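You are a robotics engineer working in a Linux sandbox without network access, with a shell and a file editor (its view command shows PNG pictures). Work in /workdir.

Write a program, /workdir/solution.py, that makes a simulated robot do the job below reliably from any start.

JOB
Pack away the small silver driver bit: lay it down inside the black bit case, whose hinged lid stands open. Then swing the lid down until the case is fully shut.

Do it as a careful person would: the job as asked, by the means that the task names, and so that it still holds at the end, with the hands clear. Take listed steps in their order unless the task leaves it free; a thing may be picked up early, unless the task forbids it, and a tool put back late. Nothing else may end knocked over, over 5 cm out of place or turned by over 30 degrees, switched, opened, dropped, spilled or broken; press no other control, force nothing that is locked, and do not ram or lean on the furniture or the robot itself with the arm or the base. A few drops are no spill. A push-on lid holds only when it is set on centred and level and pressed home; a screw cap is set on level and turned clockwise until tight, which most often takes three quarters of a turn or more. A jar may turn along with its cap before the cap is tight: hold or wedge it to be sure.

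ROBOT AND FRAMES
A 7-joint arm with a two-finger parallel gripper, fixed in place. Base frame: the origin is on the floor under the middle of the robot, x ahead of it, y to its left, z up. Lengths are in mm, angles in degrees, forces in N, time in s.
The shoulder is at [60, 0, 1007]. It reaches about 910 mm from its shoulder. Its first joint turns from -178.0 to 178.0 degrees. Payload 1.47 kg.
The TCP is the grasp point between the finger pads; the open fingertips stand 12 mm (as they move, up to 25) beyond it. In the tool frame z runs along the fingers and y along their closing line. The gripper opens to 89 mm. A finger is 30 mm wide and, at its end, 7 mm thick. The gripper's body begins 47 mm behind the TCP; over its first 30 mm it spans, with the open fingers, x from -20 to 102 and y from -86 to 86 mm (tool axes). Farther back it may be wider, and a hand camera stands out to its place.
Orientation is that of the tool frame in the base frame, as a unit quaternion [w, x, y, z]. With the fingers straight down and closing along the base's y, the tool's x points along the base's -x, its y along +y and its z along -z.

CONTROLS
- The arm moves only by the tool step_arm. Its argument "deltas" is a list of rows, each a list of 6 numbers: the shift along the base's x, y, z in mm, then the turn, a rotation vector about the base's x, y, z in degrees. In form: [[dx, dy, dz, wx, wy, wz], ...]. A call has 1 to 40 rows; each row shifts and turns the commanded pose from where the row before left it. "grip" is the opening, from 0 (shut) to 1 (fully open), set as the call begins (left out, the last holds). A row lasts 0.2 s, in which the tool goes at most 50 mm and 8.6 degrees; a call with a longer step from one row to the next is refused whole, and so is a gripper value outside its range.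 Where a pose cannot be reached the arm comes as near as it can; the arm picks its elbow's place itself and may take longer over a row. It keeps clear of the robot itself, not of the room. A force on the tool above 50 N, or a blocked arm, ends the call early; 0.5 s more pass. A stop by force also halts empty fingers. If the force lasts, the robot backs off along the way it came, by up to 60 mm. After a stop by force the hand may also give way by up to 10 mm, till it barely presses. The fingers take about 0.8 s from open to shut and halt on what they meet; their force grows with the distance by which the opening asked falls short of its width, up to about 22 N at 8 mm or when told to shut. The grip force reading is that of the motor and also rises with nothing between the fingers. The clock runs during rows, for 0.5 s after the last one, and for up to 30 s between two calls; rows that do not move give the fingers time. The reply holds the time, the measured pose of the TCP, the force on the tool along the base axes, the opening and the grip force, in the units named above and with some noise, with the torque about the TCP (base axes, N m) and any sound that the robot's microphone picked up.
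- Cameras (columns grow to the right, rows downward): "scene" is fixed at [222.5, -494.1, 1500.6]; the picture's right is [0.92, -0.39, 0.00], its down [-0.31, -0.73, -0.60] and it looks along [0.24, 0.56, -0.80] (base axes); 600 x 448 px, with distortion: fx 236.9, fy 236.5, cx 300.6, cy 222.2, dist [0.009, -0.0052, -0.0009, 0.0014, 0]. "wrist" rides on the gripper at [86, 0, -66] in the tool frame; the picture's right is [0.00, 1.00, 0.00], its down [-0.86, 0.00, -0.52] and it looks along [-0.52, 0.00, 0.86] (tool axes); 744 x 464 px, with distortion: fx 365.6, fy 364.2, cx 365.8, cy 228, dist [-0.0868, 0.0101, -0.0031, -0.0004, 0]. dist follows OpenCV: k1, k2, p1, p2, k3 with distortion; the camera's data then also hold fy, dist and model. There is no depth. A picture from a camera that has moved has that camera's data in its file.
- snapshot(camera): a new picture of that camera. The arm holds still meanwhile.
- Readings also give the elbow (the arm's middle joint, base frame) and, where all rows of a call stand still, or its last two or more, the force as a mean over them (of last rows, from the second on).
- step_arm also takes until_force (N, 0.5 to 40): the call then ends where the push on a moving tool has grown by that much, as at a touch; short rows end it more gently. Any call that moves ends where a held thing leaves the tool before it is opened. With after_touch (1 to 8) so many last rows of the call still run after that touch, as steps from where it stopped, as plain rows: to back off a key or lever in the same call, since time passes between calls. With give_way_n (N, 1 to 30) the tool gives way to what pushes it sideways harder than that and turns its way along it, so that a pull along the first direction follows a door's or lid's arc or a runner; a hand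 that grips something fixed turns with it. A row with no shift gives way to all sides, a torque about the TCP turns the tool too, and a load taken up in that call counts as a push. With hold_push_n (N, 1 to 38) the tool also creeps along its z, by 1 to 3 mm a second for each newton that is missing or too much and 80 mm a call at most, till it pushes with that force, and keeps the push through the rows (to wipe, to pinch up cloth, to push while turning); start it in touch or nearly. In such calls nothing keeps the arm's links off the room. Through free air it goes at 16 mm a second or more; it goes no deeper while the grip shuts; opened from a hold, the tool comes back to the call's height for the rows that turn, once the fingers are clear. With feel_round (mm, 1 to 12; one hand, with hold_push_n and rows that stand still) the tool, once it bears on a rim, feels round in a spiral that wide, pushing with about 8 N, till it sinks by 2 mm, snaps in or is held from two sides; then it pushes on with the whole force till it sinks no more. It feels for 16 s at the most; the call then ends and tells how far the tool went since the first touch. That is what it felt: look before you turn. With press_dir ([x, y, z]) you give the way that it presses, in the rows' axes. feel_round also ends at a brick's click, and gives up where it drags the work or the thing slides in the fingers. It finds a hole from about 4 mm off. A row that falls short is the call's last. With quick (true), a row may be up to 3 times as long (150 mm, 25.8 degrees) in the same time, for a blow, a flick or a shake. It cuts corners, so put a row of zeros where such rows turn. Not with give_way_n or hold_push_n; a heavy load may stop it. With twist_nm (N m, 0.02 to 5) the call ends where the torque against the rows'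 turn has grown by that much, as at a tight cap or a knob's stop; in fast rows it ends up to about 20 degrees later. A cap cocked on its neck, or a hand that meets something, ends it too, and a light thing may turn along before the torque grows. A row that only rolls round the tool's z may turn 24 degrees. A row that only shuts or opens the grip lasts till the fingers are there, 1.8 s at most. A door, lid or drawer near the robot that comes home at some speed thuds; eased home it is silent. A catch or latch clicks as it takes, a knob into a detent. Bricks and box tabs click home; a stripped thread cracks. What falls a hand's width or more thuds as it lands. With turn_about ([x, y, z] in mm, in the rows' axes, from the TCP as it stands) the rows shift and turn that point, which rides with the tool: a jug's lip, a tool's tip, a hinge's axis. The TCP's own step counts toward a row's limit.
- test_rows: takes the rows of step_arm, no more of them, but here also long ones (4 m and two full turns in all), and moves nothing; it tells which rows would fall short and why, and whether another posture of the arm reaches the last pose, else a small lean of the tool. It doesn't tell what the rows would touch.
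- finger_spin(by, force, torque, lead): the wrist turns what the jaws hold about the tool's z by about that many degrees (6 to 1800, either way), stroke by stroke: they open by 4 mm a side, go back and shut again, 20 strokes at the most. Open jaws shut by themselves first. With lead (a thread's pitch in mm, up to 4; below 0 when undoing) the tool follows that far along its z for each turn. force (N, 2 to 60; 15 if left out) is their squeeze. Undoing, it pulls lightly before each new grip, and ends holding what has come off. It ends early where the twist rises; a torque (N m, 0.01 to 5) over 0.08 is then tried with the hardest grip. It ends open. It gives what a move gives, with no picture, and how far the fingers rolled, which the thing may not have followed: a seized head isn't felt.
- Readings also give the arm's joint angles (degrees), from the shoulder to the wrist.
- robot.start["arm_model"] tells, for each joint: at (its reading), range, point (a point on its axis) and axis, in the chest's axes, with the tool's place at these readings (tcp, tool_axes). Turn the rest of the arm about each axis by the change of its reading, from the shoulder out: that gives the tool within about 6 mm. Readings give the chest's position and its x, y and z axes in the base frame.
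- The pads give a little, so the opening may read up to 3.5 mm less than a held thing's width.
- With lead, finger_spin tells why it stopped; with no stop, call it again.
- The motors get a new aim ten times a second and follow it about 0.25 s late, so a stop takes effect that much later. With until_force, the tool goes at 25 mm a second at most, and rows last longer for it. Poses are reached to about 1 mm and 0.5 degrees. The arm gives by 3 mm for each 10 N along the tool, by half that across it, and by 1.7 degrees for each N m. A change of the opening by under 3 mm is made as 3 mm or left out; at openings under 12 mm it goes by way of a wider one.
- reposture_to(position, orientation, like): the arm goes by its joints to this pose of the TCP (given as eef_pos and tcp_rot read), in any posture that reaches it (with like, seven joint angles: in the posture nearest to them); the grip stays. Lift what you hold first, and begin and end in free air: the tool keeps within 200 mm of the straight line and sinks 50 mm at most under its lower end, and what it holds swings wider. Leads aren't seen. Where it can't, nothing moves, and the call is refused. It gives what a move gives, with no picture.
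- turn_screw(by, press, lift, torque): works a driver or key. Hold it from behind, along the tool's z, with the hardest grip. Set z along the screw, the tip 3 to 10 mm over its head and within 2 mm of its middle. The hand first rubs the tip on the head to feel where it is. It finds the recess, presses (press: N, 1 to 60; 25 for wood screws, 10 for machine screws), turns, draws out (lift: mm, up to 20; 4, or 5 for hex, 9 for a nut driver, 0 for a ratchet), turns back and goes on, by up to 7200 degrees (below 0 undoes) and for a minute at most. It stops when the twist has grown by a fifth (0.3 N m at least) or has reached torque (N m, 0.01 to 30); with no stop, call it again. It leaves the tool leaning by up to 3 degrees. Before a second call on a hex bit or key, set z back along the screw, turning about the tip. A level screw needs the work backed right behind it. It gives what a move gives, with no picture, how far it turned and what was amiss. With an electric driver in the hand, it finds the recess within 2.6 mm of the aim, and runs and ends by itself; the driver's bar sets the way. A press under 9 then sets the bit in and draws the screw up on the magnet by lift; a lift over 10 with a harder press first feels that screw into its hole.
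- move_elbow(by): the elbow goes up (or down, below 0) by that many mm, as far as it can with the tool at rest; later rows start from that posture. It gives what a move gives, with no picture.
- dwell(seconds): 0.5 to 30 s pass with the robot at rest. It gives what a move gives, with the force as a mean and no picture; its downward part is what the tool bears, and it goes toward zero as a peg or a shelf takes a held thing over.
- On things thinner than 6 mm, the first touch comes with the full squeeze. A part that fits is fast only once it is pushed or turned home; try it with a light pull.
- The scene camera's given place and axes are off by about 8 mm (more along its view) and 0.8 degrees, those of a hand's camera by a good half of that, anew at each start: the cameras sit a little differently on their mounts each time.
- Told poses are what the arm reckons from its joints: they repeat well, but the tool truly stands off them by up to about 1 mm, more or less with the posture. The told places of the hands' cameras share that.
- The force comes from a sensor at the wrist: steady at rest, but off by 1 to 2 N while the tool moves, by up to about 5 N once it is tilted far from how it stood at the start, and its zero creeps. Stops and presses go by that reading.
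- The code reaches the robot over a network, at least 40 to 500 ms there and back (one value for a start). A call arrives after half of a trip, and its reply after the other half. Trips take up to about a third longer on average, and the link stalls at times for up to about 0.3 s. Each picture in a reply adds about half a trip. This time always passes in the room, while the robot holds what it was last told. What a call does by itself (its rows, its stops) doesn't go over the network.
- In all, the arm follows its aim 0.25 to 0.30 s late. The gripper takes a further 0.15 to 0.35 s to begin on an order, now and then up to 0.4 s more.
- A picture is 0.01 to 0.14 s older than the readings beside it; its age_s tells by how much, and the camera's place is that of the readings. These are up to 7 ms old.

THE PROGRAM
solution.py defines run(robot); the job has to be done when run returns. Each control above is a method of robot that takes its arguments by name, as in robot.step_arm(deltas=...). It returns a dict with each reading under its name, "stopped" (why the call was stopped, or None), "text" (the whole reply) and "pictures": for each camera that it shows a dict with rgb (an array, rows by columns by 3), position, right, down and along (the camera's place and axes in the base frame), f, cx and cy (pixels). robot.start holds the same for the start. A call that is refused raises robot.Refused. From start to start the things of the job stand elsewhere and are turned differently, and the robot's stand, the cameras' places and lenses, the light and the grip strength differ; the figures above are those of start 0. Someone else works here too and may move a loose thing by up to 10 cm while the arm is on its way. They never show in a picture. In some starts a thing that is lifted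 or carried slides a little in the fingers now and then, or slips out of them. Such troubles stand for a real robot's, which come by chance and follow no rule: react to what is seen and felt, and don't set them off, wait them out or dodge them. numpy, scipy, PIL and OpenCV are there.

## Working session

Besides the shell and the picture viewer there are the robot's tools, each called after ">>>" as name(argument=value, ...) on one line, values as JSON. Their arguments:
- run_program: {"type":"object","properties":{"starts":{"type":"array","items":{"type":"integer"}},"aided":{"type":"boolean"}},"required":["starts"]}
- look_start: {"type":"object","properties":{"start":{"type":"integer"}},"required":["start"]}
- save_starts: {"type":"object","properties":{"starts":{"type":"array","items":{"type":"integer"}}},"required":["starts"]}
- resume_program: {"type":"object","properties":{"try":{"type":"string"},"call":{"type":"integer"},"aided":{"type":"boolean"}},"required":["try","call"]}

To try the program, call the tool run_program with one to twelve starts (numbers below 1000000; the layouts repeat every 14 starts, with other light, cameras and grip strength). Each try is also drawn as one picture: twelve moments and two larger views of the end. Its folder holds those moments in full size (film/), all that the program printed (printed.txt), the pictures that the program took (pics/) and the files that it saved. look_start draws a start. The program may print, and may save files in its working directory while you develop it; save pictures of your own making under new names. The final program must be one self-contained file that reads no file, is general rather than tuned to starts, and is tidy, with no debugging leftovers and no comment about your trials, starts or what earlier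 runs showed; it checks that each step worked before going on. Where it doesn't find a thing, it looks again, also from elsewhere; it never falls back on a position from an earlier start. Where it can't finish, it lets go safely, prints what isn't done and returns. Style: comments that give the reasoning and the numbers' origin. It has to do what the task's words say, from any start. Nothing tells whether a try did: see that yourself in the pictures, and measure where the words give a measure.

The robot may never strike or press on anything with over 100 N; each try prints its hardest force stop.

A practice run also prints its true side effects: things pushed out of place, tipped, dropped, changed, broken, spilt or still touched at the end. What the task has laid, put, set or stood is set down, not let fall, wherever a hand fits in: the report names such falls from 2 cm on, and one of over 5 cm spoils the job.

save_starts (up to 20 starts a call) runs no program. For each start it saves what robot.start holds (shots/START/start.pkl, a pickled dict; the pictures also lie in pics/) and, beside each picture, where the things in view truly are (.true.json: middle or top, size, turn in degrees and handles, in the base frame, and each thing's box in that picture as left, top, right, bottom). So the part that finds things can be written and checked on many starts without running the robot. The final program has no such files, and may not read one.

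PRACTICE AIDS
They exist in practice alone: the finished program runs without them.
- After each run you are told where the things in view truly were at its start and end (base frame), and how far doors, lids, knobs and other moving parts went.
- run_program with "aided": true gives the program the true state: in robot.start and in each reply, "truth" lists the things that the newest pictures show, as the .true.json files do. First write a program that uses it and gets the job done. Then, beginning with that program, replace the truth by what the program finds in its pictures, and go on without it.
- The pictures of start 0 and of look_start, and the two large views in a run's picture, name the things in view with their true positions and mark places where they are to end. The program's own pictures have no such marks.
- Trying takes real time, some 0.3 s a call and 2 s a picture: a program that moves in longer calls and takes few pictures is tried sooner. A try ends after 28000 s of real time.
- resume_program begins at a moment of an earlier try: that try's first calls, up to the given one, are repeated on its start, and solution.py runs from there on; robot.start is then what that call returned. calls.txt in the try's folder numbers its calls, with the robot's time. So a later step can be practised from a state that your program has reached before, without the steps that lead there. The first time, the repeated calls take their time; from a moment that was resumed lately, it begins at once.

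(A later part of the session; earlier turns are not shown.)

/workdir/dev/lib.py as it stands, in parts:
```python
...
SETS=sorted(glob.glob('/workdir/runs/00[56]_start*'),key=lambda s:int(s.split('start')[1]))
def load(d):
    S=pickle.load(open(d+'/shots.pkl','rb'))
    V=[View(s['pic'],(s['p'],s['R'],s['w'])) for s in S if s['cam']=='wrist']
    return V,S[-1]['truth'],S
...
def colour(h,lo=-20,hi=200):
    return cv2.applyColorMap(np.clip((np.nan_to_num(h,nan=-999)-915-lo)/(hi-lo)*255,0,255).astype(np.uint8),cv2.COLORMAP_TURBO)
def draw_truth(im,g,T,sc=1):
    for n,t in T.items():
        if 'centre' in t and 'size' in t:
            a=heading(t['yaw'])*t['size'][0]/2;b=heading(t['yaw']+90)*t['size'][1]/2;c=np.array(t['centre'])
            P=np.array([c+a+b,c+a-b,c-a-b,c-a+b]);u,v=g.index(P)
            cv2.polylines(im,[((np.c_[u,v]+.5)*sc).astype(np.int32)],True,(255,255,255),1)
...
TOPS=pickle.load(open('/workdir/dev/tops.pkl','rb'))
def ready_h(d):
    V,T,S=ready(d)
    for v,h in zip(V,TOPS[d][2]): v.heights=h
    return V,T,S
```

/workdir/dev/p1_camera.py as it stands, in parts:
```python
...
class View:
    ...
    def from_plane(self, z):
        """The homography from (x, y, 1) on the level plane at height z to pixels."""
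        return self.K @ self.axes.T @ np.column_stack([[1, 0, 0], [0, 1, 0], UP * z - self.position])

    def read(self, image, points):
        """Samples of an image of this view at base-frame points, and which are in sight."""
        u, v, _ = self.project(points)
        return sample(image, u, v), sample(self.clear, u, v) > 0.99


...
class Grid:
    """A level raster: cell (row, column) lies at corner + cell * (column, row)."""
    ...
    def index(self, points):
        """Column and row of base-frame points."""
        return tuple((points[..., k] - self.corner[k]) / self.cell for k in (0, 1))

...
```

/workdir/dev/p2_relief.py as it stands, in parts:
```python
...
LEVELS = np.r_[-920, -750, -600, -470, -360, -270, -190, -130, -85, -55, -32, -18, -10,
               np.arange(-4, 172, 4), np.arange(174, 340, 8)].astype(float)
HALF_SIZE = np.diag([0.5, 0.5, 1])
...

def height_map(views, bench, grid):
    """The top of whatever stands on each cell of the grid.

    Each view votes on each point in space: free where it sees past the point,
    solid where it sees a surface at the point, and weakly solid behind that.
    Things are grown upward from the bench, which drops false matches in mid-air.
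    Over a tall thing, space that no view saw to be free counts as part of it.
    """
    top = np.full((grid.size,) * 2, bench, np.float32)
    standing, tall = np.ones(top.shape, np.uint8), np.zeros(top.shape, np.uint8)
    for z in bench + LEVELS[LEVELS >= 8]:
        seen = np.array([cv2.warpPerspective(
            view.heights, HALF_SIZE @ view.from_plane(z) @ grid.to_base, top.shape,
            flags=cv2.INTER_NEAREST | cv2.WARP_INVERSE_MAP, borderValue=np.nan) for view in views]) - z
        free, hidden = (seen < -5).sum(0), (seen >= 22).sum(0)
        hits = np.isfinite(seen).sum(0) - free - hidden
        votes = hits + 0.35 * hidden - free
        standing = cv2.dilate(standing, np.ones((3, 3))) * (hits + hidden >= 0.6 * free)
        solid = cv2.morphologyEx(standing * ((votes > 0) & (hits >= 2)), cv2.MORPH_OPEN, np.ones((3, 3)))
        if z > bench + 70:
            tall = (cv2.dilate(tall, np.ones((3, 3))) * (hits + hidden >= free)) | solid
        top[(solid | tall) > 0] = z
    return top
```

```bash
cd /workdir/dev; cat p4_bit.py; cat base.py; cat lib.py; cat ../solution.py
```

```text
# ------------------------------------------------------------------- the bit

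BIT_LENGTH, BIT_SHANK, BIT_THICKNESS = 50.0, 37.0, 6.35  # a quarter-inch hexagon with a slim tip


@dataclass
class Bit:
    centre: np.ndarray  # the middle of its shank
    yaw: float          # from the shank to the tip
    score: float = 0.0


def steel_colours(view):
    """Log brightness, blueness and greenness, all 0 for wood; steel is a little bluer."""
    if not hasattr(view, "steel"):
        log = np.log(np.maximum(view.even, 0) + 0.15) - np.log(1.15)
        red, green, blue = cv2.split(cv2.GaussianBlur(log, (0, 0), 0.8))
        view.steel = np.dstack([log.mean(2), 2 * (blue - red), 2 * green - blue - red])
    return view.steel


def bit_likeness(views, centres, yaws):
    """For each view, how much each candidate looks like the bit (up to 1; NaN if out of sight).

    Steel mirrors the room, so it may be lighter or darker than the ground.  What
    counts is that the whole shank differs from the ground to either side, that
    it is grey, that both sides look alike and that it ends where the bit would.
    """
    along = np.arange(-28.5, 41, 3.0)
    behind, shank, tip, beyond = along < -21, abs(along) < 18, abs(along - 25) < 5, along > 34
    across = np.array([-9.5, -7.5, -2.4, -1.2, 0, 1.2, 2.4, 7.5, 9.5])
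    ahead = np.stack([np.cos(np.radians(yaws)), np.sin(np.radians(yaws)), 0 * yaws], -1)
    points = (centres[:, None, None] + ahead[:, None, None] * along[:, None, None]
              + np.cross(UP, ahead)[:, None, None] * across[:, None])
    out = []
    for view in views:
        colour, in_sight = view.read(steel_colours(view), points)
        bar, left, right = colour[:, :, 2:-2], colour[:, :, :2].mean(2), colour[:, :, -2:].mean(2)
        contrast = np.minimum(*(np.linalg.norm(bar - side[:, :, None], axis=-1).mean(2)
                                for side in (left, right)))
        strong = np.maximum(contrast[:, shank].mean(1), 0.02)
        share = np.minimum(contrast / strong[:, None], 1)
        shape = (share[:, shank].mean(1) - 0.7 * share[:, behind].mean(1) - 0.3 * share[:, beyond].mean(1)
                 + 0.25 * np.minimum(share[:, tip].mean(1), 0.7))
        unlike = np.linalg.norm(left - right, axis=-1)[:, shank].mean(1)
        blueness, greenness = bar[:, shank].mean((1, 2))[:, 1:].T
        tinted = np.maximum(np.abs(blueness - 0.2) - 0.25, 0) + np.maximum(np.abs(greenness) - 0.06, 0)
        score = (np.maximum(shape, 0) * strong / (strong + 0.06 + 0.5 * unlike)
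                 / (1 + (tinted / 0.1) ** 2))
        out.append(np.where(in_sight[:, shank].all((1, 2)), score, np.nan))
    return np.array(out)


def bit_guesses(views, z, grid, allowed, count=25):
    """Places and yaws of thin bars at height z, within the grid's allowed cells."""
    width = int(22 / grid.cell) | 1
    odd, seen = [], []
    for view in views:
        laid = grid.warp(view, steel_colours(view), z)[..., :2]
        coarse = np.clip(laid * 60 + 140, 0, 255).astype(np.uint8)
        ground = np.dstack([cv2.medianBlur(np.ascontiguousarray(coarse[..., k]), width) for k in (0, 1)])
        clear = cv2.erode(grid.warp(view, view.clear, z), np.ones((5, 5)))
        odd.append(np.minimum(np.linalg.norm(laid - (ground - 139.5) / 60, axis=2), 0.4) * clear)
        seen.append(clear)
    odd = (sum(odd) / np.maximum(sum(seen), min(2, len(views)))).astype(np.float32)
    stencil = Grid((0, 0), 20 * grid.cell, grid.cell).points(0.0)
    best, best_yaw = np.zeros_like(odd), np.zeros_like(odd)
    for yaw in np.arange(0, 180, 7.5):
        x, y = np.abs(stencil @ heading(yaw)), np.abs(stencil @ heading(yaw + 90))
        inside = (x < BIT_SHANK / 2) * np.clip((3.5 - y) / grid.cell, 0, 1)
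        around = (x < BIT_SHANK / 2) * (y > 6) * (y < 11)
        score = cv2.filter2D(odd, -1, (inside / inside.sum() - around / around.sum()).astype(np.float32))
        best_yaw[score > best] = yaw
        best = np.maximum(best, score)
    best *= allowed
    peaks = np.argwhere((best == ndimage.maximum_filter(best, int(20 / grid.cell))) & (best > 0.04))
    peaks = sorted(peaks, key=lambda p: -best[tuple(p)])[:count]
    places = grid.points(z)
    return [Bit(places[tuple(p)], float(best_yaw[tuple(p)])) for p in peaks]


def fit_bit(bit, views):
    """Move a guess to where it looks most like the bit; the score is the better half of the views'."""
    for slides, shifts, turns in ((np.arange(-12, 13, 3), (-1.5, 0, 1.5), (-5, 0, 5, 175, 180, 185)),
                                  ((-1.5, 0, 1.5), (-0.7, 0, 0.7), (-3, -1.5, 0, 1.5, 3))):
        tries = np.array(list(itertools.product(slides, shifts, turns)), float)
        centres = bit.centre + tries[:, :1] * heading(bit.yaw) + tries[:, 1:2] * heading(bit.yaw + 90)
        each = bit_likeness(views, centres, bit.yaw + tries[:, 2])
        counted = max(min(2, len(views)), int(np.ceil(0.6 * np.isfinite(each).sum(0).max())))
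        scores = np.sort(np.nan_to_num(each), axis=0)[-counted:].mean(0)
        k = scores.argmax()
        bit = Bit(centres[k], float(bit.yaw + tries[k, 2]), float(scores[k]))
    return bit


def refine_bit(bit, views):
    """Lay the bit's outline over what differs from the ground in the views that show it well."""
    each = np.nan_to_num(bit_likeness(views, bit.centre[None], np.array([bit.yaw]))[:, 0])
    patch = Grid((0, 0), 50, 0.5).points(0.0)[70:-70]
    points = patch @ np.array([heading(bit.yaw), heading(bit.yaw + 90), UP]) + bit.centre
    odd = 0
    for view in (view for view, score in zip(views, each) if score >= 0.6 * each.max()):
        colour, in_sight = view.read(steel_colours(view), points)
        sides = colour[8:16].mean(0), colour[-16:-8].mean(0)
        gap = np.minimum(*(np.linalg.norm(colour - side, axis=-1) for side in sides))
        odd = odd + np.minimum(gap, 0.35) * in_sight

    def overlap(x):
        along = (patch - [x[0], x[1], 0]) @ heading(x[2])
        across = np.abs((patch - [x[0], x[1], 0]) @ heading(x[2] + 90))
        depth = np.minimum(np.where(along < BIT_SHANK / 2, 3.6, 2.2) - across,
                           BIT_LENGTH / 2 - np.abs(along - (BIT_LENGTH - BIT_SHANK) / 2))
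        inside, around = np.clip(0.5 + depth, 0, 1), np.clip(4 + depth, 0, 1)
        return (odd * inside).sum() / inside.sum() - (odd * around).sum() / around.sum()

    best = np.array(max(itertools.product(range(-18, 19, 3), (-2, 0, 2), (-4, 0, 4, 176, 180, 184)),
                        key=overlap), float)
    for step in (1, 0.5):
        best = max((best + step * np.array(d) for d in itertools.product((-1.5, 0, 1.5), (-0.7, 0, 0.7),
                                                                        (-1.5, 0, 1.5))), key=overlap)
    return Bit(bit.centre + best[0] * heading(bit.yaw) + best[1] * heading(bit.yaw + 90),
               bit.yaw + best[2], bit.score)


def find_bits(views, ground, grid, allowed=1):
    """What may be the bit lying at the ground's height, likeliest first."""
    guesses = bit_guesses(views, ground + BIT_THICKNESS / 2, grid, allowed)
    return sorted((fit_bit(guess, views) for guess in guesses), key=lambda bit: -bit.score)
import numpy as np, time, pickle, os
from scipy.spatial.transform import Rotation as Rot
UP=np.array([0,0,1.])
def unit(v): v=np.asarray(v,float); return v/np.linalg.norm(v,axis=-1,keepdims=True)
def turn(axis,deg): return Rot.from_rotvec(np.radians(deg)*unit(axis)).as_matrix()
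def heading(deg): return np.array([np.cos(np.radians(deg)),np.sin(np.radians(deg)),0])
def rot_of(r):
    w,x,y,z=r['tcp_rot']; return Rot.from_quat([x,y,z,w]).as_matrix()
def down(yaw,tilt=0):
    c,s=np.cos(np.radians(yaw)),np.sin(np.radians(yaw))
    R=np.array([[c,s,0],[s,-c,0],[0,0,-1.]])
    return R@Rot.from_euler('y',tilt,degrees=True).as_matrix()
class Kin:
    def __init__(s,start):
        m=start['arm_model']; C=np.array(start['chest axes']).T; o=np.array(start['chest position'])
        s.at=np.array(m['at']); s.range=np.array(m['range']); s.point=np.array(m['point'])@C.T+o
        s.axis=unit(np.array(m['axis'])@C.T); s.tcp=C@m['tcp']+o
        s.R0=Rot.from_matrix(C@np.array(m['tool_axes']).T).as_matrix()
    def fk(s,q):
        q=np.atleast_2d(q); n=len(q); R=np.tile(np.eye(3),(n,1,1)); t=np.zeros((n,3)); P=[];A=[]
        for j in range(7):
            P.append(R@s.point[j]+t); A.append(R@s.axis[j])
            R=R@Rot.from_rotvec(np.radians(q[:,j]-s.at[j])[:,None]*s.axis[j]).as_matrix()
            t=P[-1]-R@s.point[j]
        return R@s.tcp+t,R@s.R0,np.stack(P,1),np.stack(A,1)
    def ik(s,p,R):
        p=np.atleast_2d(p); R=np.reshape(R,(-1,3,3)); n=len(p)
        az=np.degrees(np.arctan2(p[:,1]-s.point[0,1],p[:,0]-s.point[0,0]))
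        q=np.tile([0,20,0,75,0,80,0.],(n,1)); q[:,0]=az
        _,R1,_,_=s.fk(q)
        M=np.swapaxes(R1,1,2)@R
        q[:,6]=np.degrees(np.arctan2(M[:,1,0]-M[:,0,1],M[:,0,0]+M[:,1,1]))
        free=[0,1,3,4,5,6]
        for it in range(30):
            p1,R1,P,A=s.fk(q)
            e=np.c_[p-p1,200*Rot.from_matrix(R@np.swapaxes(R1,1,2)).as_rotvec()]
            J=np.concatenate([np.cross(A,p1[:,None]-P),200*A],2)[:,free]
            d=np.linalg.solve(J@np.swapaxes(J,1,2)+30*np.eye(6),J@e[...,None])[...,0]
            d=np.degrees(d); d/=np.maximum(1,np.abs(d).max(1,keepdims=True)/20)
            q[:,free]+=d; q[:,3]=np.maximum(q[:,3],33)
        q[:,6]=(q[:,6]+180)%360-180
        ok=(np.linalg.norm(e,axis=1)<1)&(q>s.range[:,0]+3).all(1)&(q<s.range[:,1]-3).all(1)
        return q,ok
CAM=np.array([86,0,-66.])
class A:
    def __init__(s,robot): s.r=robot; s.last=robot.start; s.shots=[]; s.truth={}; s.upd(robot.start); s.k=Kin(robot.start); s.sh=s.k.point[0]
    def upd(s,r):
        if 'eef_pos' in r: s.last=r
        for t in r.get('truth') or []:
            s.truth[t['name']+('_in' if 'top' in t else '')]=t
        return r
    @property
    def p(s): return np.array(s.last['eef_pos'],float)
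    @property
    def R(s): return rot_of(s.last)
    @property
    def q(s): return np.array(s.last['joint angles'],float)
    def follow(s,P,Rs,still=1,**k):
        P=np.vstack([s.p,P]);Rs=np.concatenate([s.R[None],Rs])
        rows=np.c_[np.diff(P,axis=0),np.degrees(Rot.from_matrix(Rs[1:]@np.swapaxes(Rs[:-1],1,2)).as_rotvec())].tolist()+[[0.]*6]*still
        for i in range(0,len(rows),40):
            r=s.upd(s.r.step_arm(deltas=rows[i:i+40],**k))
            if 'reach' in r['text']: print([l for l in r['text'].split('\n') if 'reach' in l])
            if r['stopped']: print('stopped',r['stopped']); break
        return r
    def go(s,p,R=None,step=30,ang=7,**k):
        R=s.R if R is None else R
        d=np.array(p)-s.p; w=Rot.from_matrix(R@s.R.T).as_rotvec()
        n=max(1,int(np.ceil(max(np.linalg.norm(d)/step,np.degrees(np.linalg.norm(w))/ang))))
        t=np.arange(1,n+1)[:,None]/n
        return s.follow(s.p+t*d,Rot.from_rotvec(t*w).as_matrix()@s.R,**k)
    def swing(s,p,R,**k):
        q,ok=s.k.ik(p,R)
        if not ok[0]: print('no ik',p,q.round()); return None
        t=np.linspace(0,1,41)[:,None]
        P,Rs,_,_=s.k.fk(s.q+t*(q-s.q))
        n=int(np.ceil(40*max(np.linalg.norm(np.diff(P,axis=0),axis=1).max()/35,np.degrees(Rot.from_matrix(Rs[1:]@np.swapaxes(Rs[:-1],1,2)).magnitude().max())/7.5)))
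        t=np.arange(1,n+1)[:,None]/n
        P,Rs,_,_=s.k.fk(s.q+t*(q-s.q))
        return s.follow(P,Rs,**k)
    def az(s,p): return np.degrees(np.arctan2(p[1]-s.sh[1],p[0]-s.sh[0]))
    def snap(s,cam='wrist',tag=''):
        r=s.upd(s.r.snapshot(camera=cam))
        s.shots.append(dict(cam=cam,tag=tag,pic=r['pictures'][cam],p=s.p,R=s.R,w=s.last['grip_width'],truth=dict(s.truth),q=s.last['joint angles']))
        return r
    def save(s): pickle.dump(s.shots,open('shots.pkl','wb'))
def look_pose(a,C,T,roll=0):
    pic=a.r.start['pictures']['wrist'];R0=rot_of(a.r.start)
    M=R0.T@np.c_[pic['right'],pic['down'],pic['along']]
    al=unit(T-C); dn=-heading(a.az(C)+roll); dn=unit(dn-al*(dn@al))
    R=Rot.from_matrix(np.c_[np.cross(dn,al),dn,al]@M.T).as_matrix()
    return C-R@CAM,R
import glob,pickle,time,sys
for f in sorted(glob.glob('/workdir/dev/p[0-9]_*.py')): exec(compile(open(f).read(),f,'exec'))
SETS=sorted(glob.glob('/workdir/runs/00[56]_start*'),key=lambda s:int(s.split('start')[1]))
def load(d):
    S=pickle.load(open(d+'/shots.pkl','rb'))
    V=[View(s['pic'],(s['p'],s['R'],s['w'])) for s in S if s['cam']=='wrist']
    return V,S[-1]['truth'],S
MOUNTS=pickle.load(open('/workdir/dev/mounts.pkl','rb'))
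def ready(d):
    V,T,S=load(d)
    for v in V:v.remount(MOUNTS[d])
    even_out(V,915.)
    return V,T,S
def colour(h,lo=-20,hi=200):
    return cv2.applyColorMap(np.clip((np.nan_to_num(h,nan=-999)-915-lo)/(hi-lo)*255,0,255).astype(np.uint8),cv2.COLORMAP_TURBO)
def draw_truth(im,g,T,sc=1):
    for n,t in T.items():
        if 'centre' in t and 'size' in t:
            a=heading(t['yaw'])*t['size'][0]/2;b=heading(t['yaw']+90)*t['size'][1]/2;c=np.array(t['centre'])
            P=np.array([c+a+b,c+a-b,c-a-b,c-a+b]);u,v=g.index(P)
            cv2.polylines(im,[((np.c_[u,v]+.5)*sc).astype(np.int32)],True,(255,255,255),1)
def case_pic(v,c,size=(400,340),z=1.5):
    im=(np.clip(v.even[...,::-1]*0.8,0,1)**0.6*255).astype(np.uint8);im=cv2.resize(im,None,fx=z,fy=z)
    w,n,f,o,s=outline_edges(c,v,7);u,vv,_=v.project(w@c.boxes().reshape(16,3))
    for a,b,oo,ss in zip(u,vv,o,s):
        cv2.circle(im,(int(z*a+z/2),int(z*b+z/2)),1,(0,255,0) if ss and abs(oo)<=2.5 else (0,0,255),-1)
    u,vv,_=v.project(c.foot+[0,0,70]);return cv2.getRectSubPix(im,size,(z*float(u),z*float(vv)))
TOPS=pickle.load(open('/workdir/dev/tops.pkl','rb'))
def ready_h(d):
    V,T,S=ready(d)
    for v,h in zip(V,TOPS[d][2]): v.heights=h
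    return V,T,S
import sys; sys.path.insert(0,'/workdir/dev')
from base import *
def run(robot):
    a=A(robot)
    a.snap('scene')
    c=np.array(a.truth['bit case_in']['top']); b=np.array(a.truth['driver bit']['centre'])
    rng=np.random.default_rng(int(abs(a.p[0]*10)))
    az=a.az(c)+rng.uniform(-9,9)
    a.go([a.p[0],a.p[1],max(a.p[2],1280)])
    for d in (-36,-18,0,18):
        C=a.sh*[1,1,0]+heading(az+d)*(570 if d%36 else 640)+UP*1370
        if a.swing(*look_pose(a,C,C-UP*400),grip=1): a.snap(tag='sweep')
    m=(b+c)/2; e=heading(a.az(m)); t=np.cross(UP,e)
    for dr,dt,roll in ((-30,150,35),(-170,0,0),(-30,-150,-35),(60,0,0)):
        C=m*[1,1,0]+e*dr+t*dt+UP*1365
        for k in range(10):
            p,R=look_pose(a,C,m-e*30,roll)
            if a.k.ik(p,R)[1][0]:break
            C=C-e*20
        if a.swing(p,R): a.snap(tag='ring')
        else: print('miss',dr,dt)
    a.save()
```

View /workdir/start0/pics/000_scene.png

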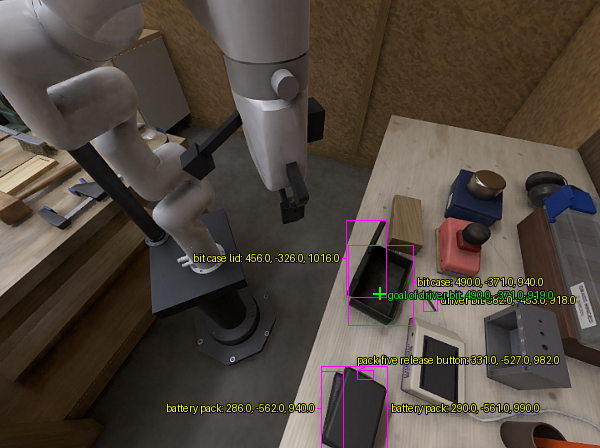

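```bash
cd /workdir/dev; ls ../runs; cat > /tmp/t.py <<'E'
exec(open('/workdir/dev/lib.py').read())
V,T,S=load(SETS[4])
for n,t in T.items(): print(n,t)
print(type(TOPS[SETS[0]]),[type(x) for x in TOPS[SETS[0]]])
ims=[v.rgb[...,::-1] for v in V]
cv2.imwrite('/tmp/a.png',np.vstack([np.hstack([cv2.resize(i,None,fx=.66,fy=.66,interpolation=cv2.INTER_AREA) for i in ims[k:k+3]]) for k in (0,3)]))
E
python3 /tmp/t.py
```

```text
002_start4
003_start4
004_start0
005_start28
005_start29
005_start30
005_start31
005_start32
005_start33
005_start34
006_start35
006_start36
006_start37
006_start38
006_start39
006_start40
006_start41
driver bit {'name': 'driver bit', 'centre': [481.0, -526.0, 918.0], 'size': [50.0, 7.0, 6.0], 'yaw': 34.0, 'tilt': 0, 'foot_top_z': [915.0, 921.0]}
bit case_in {'name': 'bit case', 'top': [521.0, -337.0, 919.0], 'size': [156.0, 86.0], 'yaw': -135.0}
bit case lid {'name': 'bit case lid', 'centre': [561.0, -378.0, 1016.0], 'handles': [[560.0, -377.0, 1072.0]], 'moves': 'turns', 'axis': [0.71, 0.7, 0.0], 'pivot': [556.0, -373.0, 965.0], 'now': 90.1, 'shut_open': [0.0, 105.0]}
spray trigger {'name': 'spray trigger', 'centre': [238.0, -625.0, 1155.0], 'handles': [[242.0, -621.0, 1142.0]], 'moves': 'turns', 'axis': [-0.71, 0.71, 0.0], 'pivot': [236.0, -626.0, 1182.0], 'now': -0.0, 'shut_open': [0.0, 20.0]}
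pack five release button {'name': 'pack five release button', 'centre': [402.0, -527.0, 982.0], 'handles': [[408.0, -522.0, 982.0]], 'moves': 'slides', 'axis': [-0.77, -0.64, 0.0], 'now': -0.0, 'shut_open': [0.0, 4.0]}
battery pack {'name': 'battery pack', 'centre': [357.0, -562.0, 940.0], 'size': [112.0, 74.0, 50.0], 'yaw': -131.0, 'tilt': 180, 'foot_top_z': [915.0, 965.0]}
pack four release button {'name': 'pack four release button', 'centre': [392.0, -522.0, 948.0], 'handles': [[397.0, -516.0, 948.0]], 'moves': 'slides', 'axis': [-0.66, -0.75, 0.0], 'now': -0.0, 'shut_open': [0.0, 4.0]}
bit case {'name': 'bit case', 'centre': [521.0, -337.0, 940.0], 'size': [170.0, 100.0, 50.0], 'yaw': -135.0, 'tilt': 0, 'foot_top_z': [915.0, 965.0]}
spray bottle {'name': 'spray bottle', 'centre': [211.0, -652.0, 1062.0], 'size': [124.0, 78.0, 295.0], 'yaw': -135.0, 'tilt': 0, 'foot_top_z': [915.0, 1210.0]}
battery charger {'name': 'battery charger', 'centre': [563.0, -554.0, 944.0], 'size': [150.0, 96.0, 58.0], 'yaw': -135.0, 'tilt': 0, 'foot_top_z': [915.0, 973.0]}
trim router {'name': 'trim router', 'centre': [90.0, -830.0, 1071.0], 'size': [112.0, 93.0, 211.0], 'yaw': -123.0, 'tilt': 180, 'foot_top_z': [965.0, 1176.0]}
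router switch {'name': 'router switch', 'centre': [56.0, -789.0, 1023.0], 'handles': [[54.0, -788.0, 1023.0]], 'moves': 'slides', 'axis': [-0.54, -0.84, 0.0], 'now': 0.0, 'shut_open': [0.0, 12.0]}
pack one release button {'name': 'pack one release button', 'centre': [118.0, -785.0, 948.0], 'handles': [[123.0, -779.0, 948.0]], 'moves': 'slides', 'axis': [-0.54, -0.84, 0.0], 'now': -0.0, 'shut_open': [0.0, 4.0]}
timber wedge {'name': 'timber wedge', 'centre': [741.0, -235.0, 944.0], 'size': [200.0, 80.0, 58.0], 'yaw': -131.0, 'tilt': 0, 'foot_top_z': [915.0, 973.0]}
hand sander {'name': 'hand sander', 'centre': [804.0, -370.0, 984.0], 'size': [150.0, 85.0, 138.0], 'yaw': -130.0, 'tilt': 0, 'foot_top_z': [915.0, 1053.0]}
drill guide {'name': 'drill guide', 'centre': [721.0, -601.0, 974.0], 'size': [130.0, 60.0, 119.0], 'yaw': -135.0, 'tilt': 0, 'foot_top_z': [915.0, 1034.0]}
flat carpenter pencil {'name': 'flat carpenter pencil', 'centre': [626.0, -718.0, 1007.0], 'size': [14.0, 8.0, 177.0], 'yaw': -135.0, 'tilt': 0, 'foot_top_z': [919.0, 1096.0]}
<class 'tuple'> [<class 'numpy.ndarray'>, <class 'numpy.ndarray'>, <class 'list'>]
```

View /tmp/a.png

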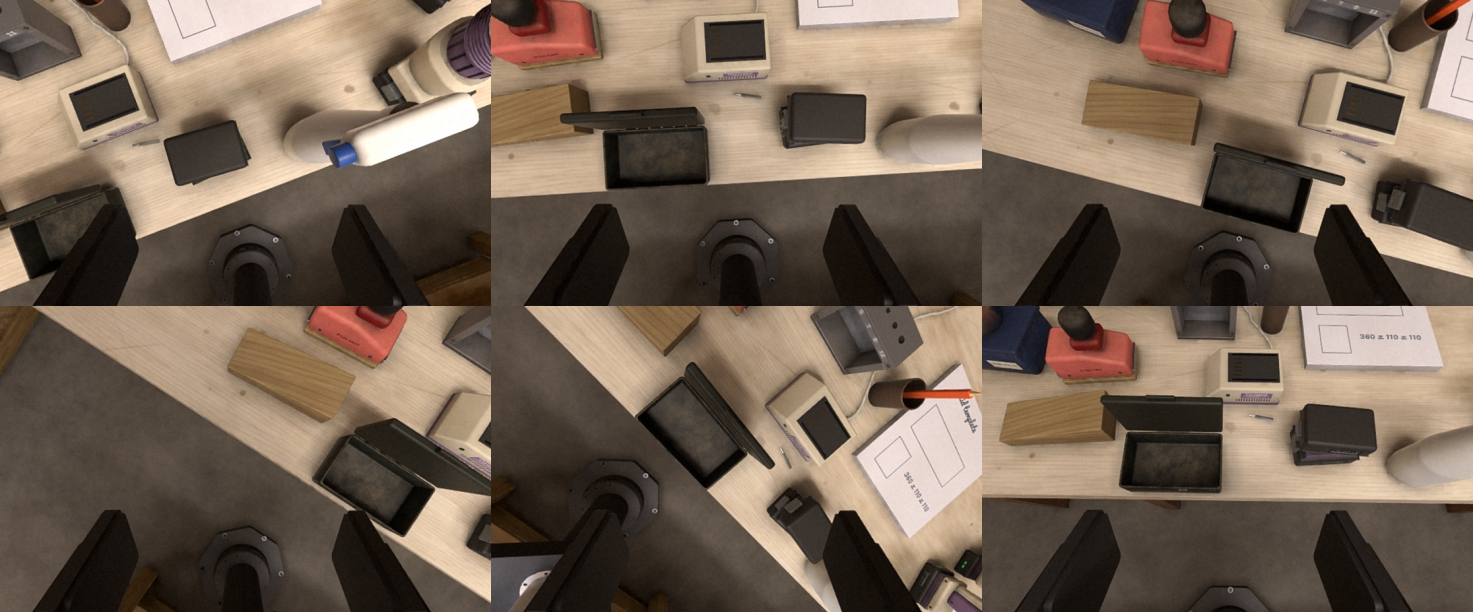

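```bash
cd /workdir/dev; python3 - <<'E'
s=open('p2_relief.py').read()
i=s.index('def height_map')
s=s[:i]+'''def height_map(views, bench, grid):
    """The top of whatever stands on each cell of the grid.

    Each view votes on each point in space: free where it sees past the point,
    solid where it sees a surface at the point, and weakly solid behind that.
    Only what is joined to the bench counts, which drops false matches in mid-air.
    """
    top = np.full((grid.size,) * 2, bench, np.float32)
    standing = np.ones(top.shape, np.uint8)
    for z in bench + LEVELS[LEVELS >= 8]:
        seen = np.array([cv2.warpPerspective(
            view.heights, HALF_SIZE @ view.from_plane(z) @ grid.to_base, top.shape,
            flags=cv2.INTER_NEAREST | cv2.WARP_INVERSE_MAP, borderValue=np.nan) for view in views]) - z
        free, hidden = (seen < -5).sum(0), (seen >= 22).sum(0)
        hits = np.isfinite(seen).sum(0) - free - hidden
        standing = cv2.dilate(standing, np.ones((3, 3))) * (hits + hidden >= 0.6 * free)
        solid = standing * ((hits + 0.35 * hidden > free) & (hits >= 2))
        top[ndimage.binary_opening(solid, np.ones((2, 2)))] = z
    return top
'''
open('p2_relief.py','w').write(s)
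E
cat > /tmp/t.py <<'E'
exec(open('/workdir/dev/lib.py').read())
ims=[]
for d in SETS:
    V,T,S=ready_h(d)
    m=(np.array(T['driver bit']['centre'])+T['bit case']['centre'])/2
    g=Grid(m,400,3)
    t=time.time();h=height_map(V,915.,g);print(time.time()-t)
    im=cv2.resize(colour(h,-20,300),None,fx=1.4,fy=1.4,interpolation=cv2.INTER_NEAREST);draw_truth(im,g,T,1.4);ims.append(im)
ims.append(ims[0]*0)
cv2.imwrite('/tmp/a.png',np.vstack([np.hstack(ims[k:k+5]) for k in (0,5,10)]))
E
python3 /tmp/t.py
```

```text
0.2951323986053467
0.28998780250549316
0.3031904697418213
0.28533315658569336
0.3138608932495117
0.32438087463378906
0.31148767471313477
0.2888641357421875
0.2909872531890869
0.2733485698699951
0.2790980339050293
0.2732715606689453
0.286649227142334
0.2790651321411133
```

View /tmp/a.png

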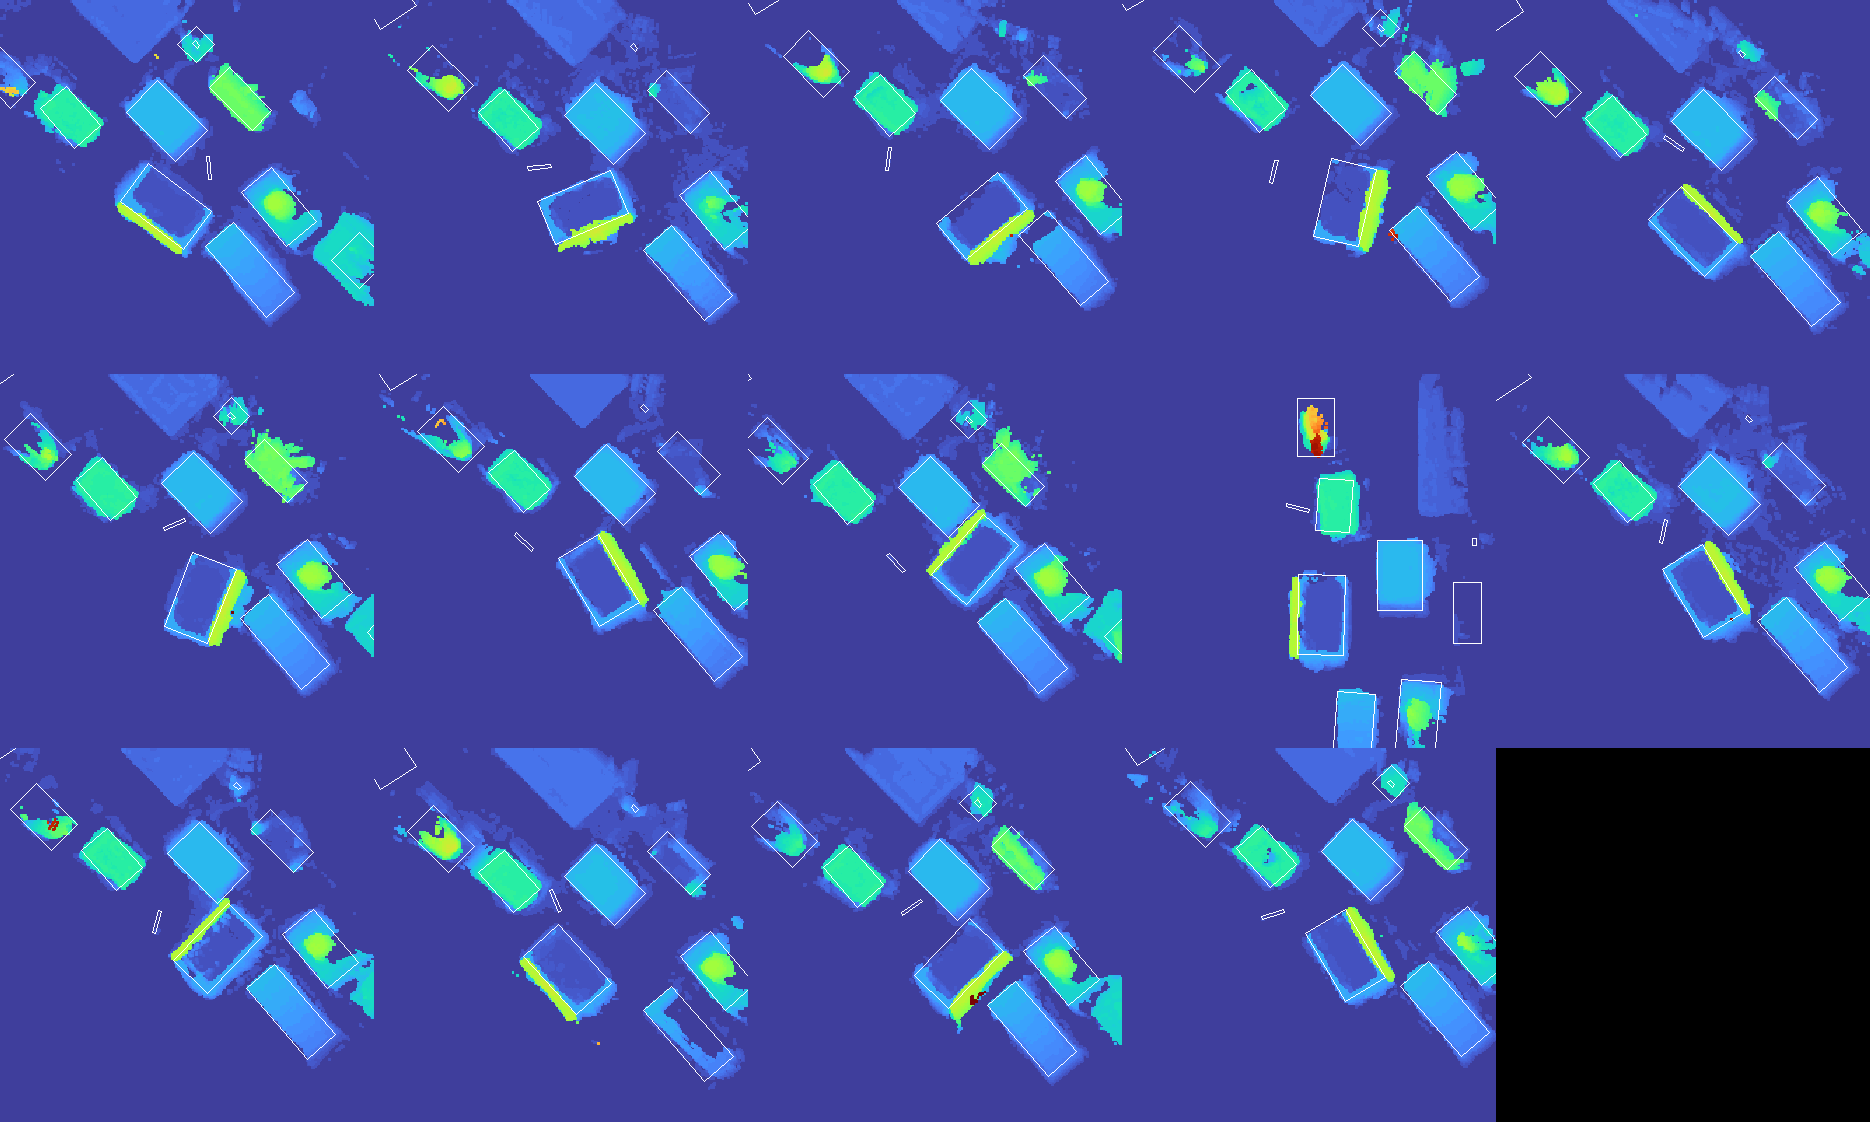

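```bash
cd /workdir; cat > /tmp/t.py <<'E'
import pickle,json,glob,numpy as np
for s in range(20):
    st=pickle.load(open(f'shots/{s}/start.pkl','rb'))
    p=st['pictures']['scene'];pos=np.array(p['position']);al=np.array(p['along'])
    aim=pos+al*(1007-pos[2])/al[2]
    aim2=pos+al*(915-pos[2])/al[2]
    T=None
    for f in glob.glob(f'shots/{s}/**/*scene*.true.json',recursive=True): T=json.load(open(f))
    T=T if isinstance(T,list) else T.get('things',T)
    d={t['name']:t for t in T if 'centre' in t}
    az=lambda v:(round(np.degrees(np.arctan2(v[1],v[0]-60))),round(np.hypot(v[1],v[0]-60)))
    print(s,az(aim),az(aim2),'case',az(d['bit case']['centre']) if 'bit case' in d else None,'bit',az(d['driver bit']['centre']) if 'driver bit' in d else None,'tcp',az(st['eef_pos']),st['eef_pos'][2], st['chest position'])
print(st['arm_model'])
E
python3 /tmp/t.py; cat runs/004_start0/printed.txt | tail -40
```

```text
0 (-26, 344) (-14, 348) case (-41, 568) bit (-41, 691) tcp (-51, 351) 1257.0 [0.1, 0.1, 1007.1]
1 (19, 134) (39, 189) case None bit (-52, 588) tcp (5, 332) 1218.4 [0.0, 0.0, 1007.1]
2 (-55, 692) (-51, 717) case None bit (-61, 553) tcp (-63, 332) 1277.4 [-0.2, -0.0, 1007.2]
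3 (169, 151) (-161, 178) case (-34, 548) bit (-51, 481) tcp (-39, 372) 1243.2 [0.0, 0.0, 1007.0]
4 (-44, 347) (-40, 303) case (-36, 571) bit (-51, 674) tcp (-59, 357) 1250.2 [-0.0, -0.1, 1007.0]
5 (-39, 895) (-42, 1066) case None bit (-48, 608) tcp (-31, 268) 1294.5 [-0.1, -0.1, 1007.1]
6 (13, 501) (23, 554) case (-32, 593) bit (-49, 525) tcp (-47, 368) 1182.4 [-0.1, -0.1, 1006.9]
7 (100, 11566) (100, 13568) case (-35, 665) bit (-45, 531) tcp (-21, 388) 1203.7 [0.1, -0.1, 1007.0]
8 (-16, 712) (-24, 815) case None bit (-19, 592) tcp (-50, 421) 1211.3 [0.1, -0.1, 1007.0]
9 (-5, 1030) (-9, 1232) case None bit (-56, 619) tcp (-20, 264) 1309.6 [0.1, 0.0, 1006.8]
10 (-8, 511) (-18, 565) case (-35, 641) bit (-47, 580) tcp (-31, 339) 1242.6 [-0.0, 0.0, 1007.0]
11 (-41, 439) (-35, 407) case (-41, 563) bit (-53, 654) tcp (-51, 351) 1243.3 [-0.1, 0.1, 1006.9]
12 (19, 560) (9, 635) case (-35, 596) bit (-50, 602) tcp (-62, 361) 1244.6 [-0.1, 0.1, 1007.2]
13 (-4, 577) (-14, 705) case None bit (-55, 488) tcp (-43, 274) 1311.2 [-0.1, -0.0, 1007.1]
14 (-56, 230) (-50, 139) case None bit (-41, 691) tcp (-92, 317) 1265.3 [-0.0, 0.0, 1007.2]
15 (11, 424) (21, 529) case None bit (-52, 588) tcp (1, 261) 1312.1 [0.1, -0.0, 1007.1]
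16 (-51, 202) (-31, 170) case (-38, 593) bit (-61, 553) tcp (-21, 335) 1223.6 [0.1, 0.1, 1007.0]
17 (19, 798) (14, 884) case (-34, 548) bit (-51, 481) tcp (-70, 400) 1208.4 [0.0, -0.1, 1007.0]
18 (-53, 287) (-52, 229) case None bit (-51, 674) tcp (-66, 291) 1282.1 [-0.0, 0.1, 1007.0]
19 (-111, 200) (-105, 313) case None bit (-48, 608) tcp (-13, 261) 1278.4 [-0.0, 0.2, 1006.9]
{'at': [-90.89, -39.5, 32.02, 84.83, 25.01, 127.35, 130.69], 'range': [[-175.0, 175.0], [-116.0, 118.0], [-175.0, 175.0], [-3.0, 181.0], [-175.0, 175.0], [-95.0, 178.0], [-175.0, 175.0]], 'point': [[60.0, 0.0, 0.0], [60.0, 0.0, 0.0], [62.9, 186.3, 226.1], [90.2, 151.6, 254.4], [265.0, -1.1, 518.0], [265.0, -1.1, 518.0], [314.4, -58.8, 421.0]], 'axis': [[0.0, 0.0, 1.0], [0.9999, -0.0155, 0.0], [0.0099, 0.6359, 0.7717], [0.8541, 0.3959, -0.3372], [0.5188, -0.6024, 0.6066], [0.7584, 0.6518, -0.0012], [-0.001, -0.0007, -1.0]], 'slides': [False, False, False, False, False, False, False], 'tcp': [314.3, -58.9, 271.2], 'tool_axes': [[-1.0, 0.0001, 0.001], [0.0001, 1.0, -0.0007], [-0.001, -0.0007, -1.0]]}
side [ 255.2 -417.1 1275. ] [-34.7 -19.4  -6.  104.1 -52.5  79.4 -15.2]
back [ 254.7 -417.9 1274.9] [ -26.3  -19.9  -12.3  103.9  -55.    81.2 -103.4]
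front [ 255.9 -417.2 1275.3] [-42.3 -18.9  -0.4 103.9 -50.2  77.9  73.6]
-30 90.1 [490.0, -371.0, 919.0] [0.0, 0.0, -0.1] [-0.03, 0.04, 0.07] []
-24 87.5 [490.0, -371.0, 919.0] [0.1, 0.2, 0.0] [-0.08, 0.09, 0.17] []
-18 83.7 [490.0, -371.0, 919.0] [0.2, 0.1, -0.1] [-0.06, 0.1, 0.07] []
-12 79.7 [490.0, -371.0, 919.0] [-0.2, -0.1, 0.1] [-0.29, 0.17, 0.02] []
-6 75.5 [490.0, -371.0, 919.0] [-0.2, 0.4, -0.2] [-0.1, 0.33, -0.1] []
0 71.9 [490.0, -371.0, 919.0] [-0.1, 0.2, -0.1] [-0.04, 0.18, -0.04] []
6 68.6 [490.0, -371.0, 919.0] [-0.2, 0.3, 0.0] [-0.21, 0.07, 0.02] []
12 64.0 [490.0, -371.0, 919.0] [0.1, 0.5, -0.2] [0.06, 0.32, -0.16] []
18 -0.0 [490.0, -371.0, 919.0] [-0.1, 0.3, -0.1] [0.03, 0.18, 0.02] ['heard: click']
ang 70 -0.0 [490.0, -371.0, 919.0] [ 474.6 -350.9 1069.1] [-0.2, 0.2, -0.2] [-0.14, 0.25, -0.11] []
ang 62 -0.0 [490.0, -371.0, 919.0] [ 481.9 -358.9 1064.3] [-0.2, 0.1, 0.1] [-0.23, 0.2, 0.01] []
ang 54 -0.0 [490.0, -371.0, 919.0] [ 487.7 -368.  1058.7] [0.0, 0.3, 0.1] [0.0, 0.17, 0.13] []
ang 46 -0.0 [490.0, -371.0, 919.0] [ 492.4 -374.4 1050.9] [-0.2, 0.2, -0.1] [-0.14, 0.15, 0.01] []
ang 38 -0.0 [490.0, -371.0, 919.0] [ 497.6 -381.  1041.7] [-0.1, 0.0, 0.1] [-0.06, 0.16, 0.06] []
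ang 30 -0.0 [490.0, -371.0, 919.0] [ 501.9 -386.2 1032.1] [0.0, 0.2, 0.4] [0.01, 0.19, 0.1] []
ang 22 -0.0 [490.0, -371.0, 919.0] [ 504.5 -390.9 1021.4] [-0.3, 0.4, 0.1] [-0.27, 0.34, 0.18] []
ang 14 -0.0 [490.0, -371.0, 919.0] [ 506.6 -393.4 1010.4] [-0.2, 0.2, 0.1] [-0.23, 0.25, 0.28] []
ang 6 -0.0 [491.0, -372.0, 919.0] [ 508.4 -395.6 1005.1] [-2.2, 2.2, 9.1] [-2.53, 2.19, 9.15] []
{'name': 'bit case lid', 'centre': [491.0, -372.0, 972.0], 'handles': [[525.0, -417.0, 971.0]], 'moves': 'turns', 'axis': [-0.8, -0.6, 0.0], 'pivot': [461.0, -332.0, 965.0], 'now': -0.0, 'shut_open': [0.0, 105.0]}
```

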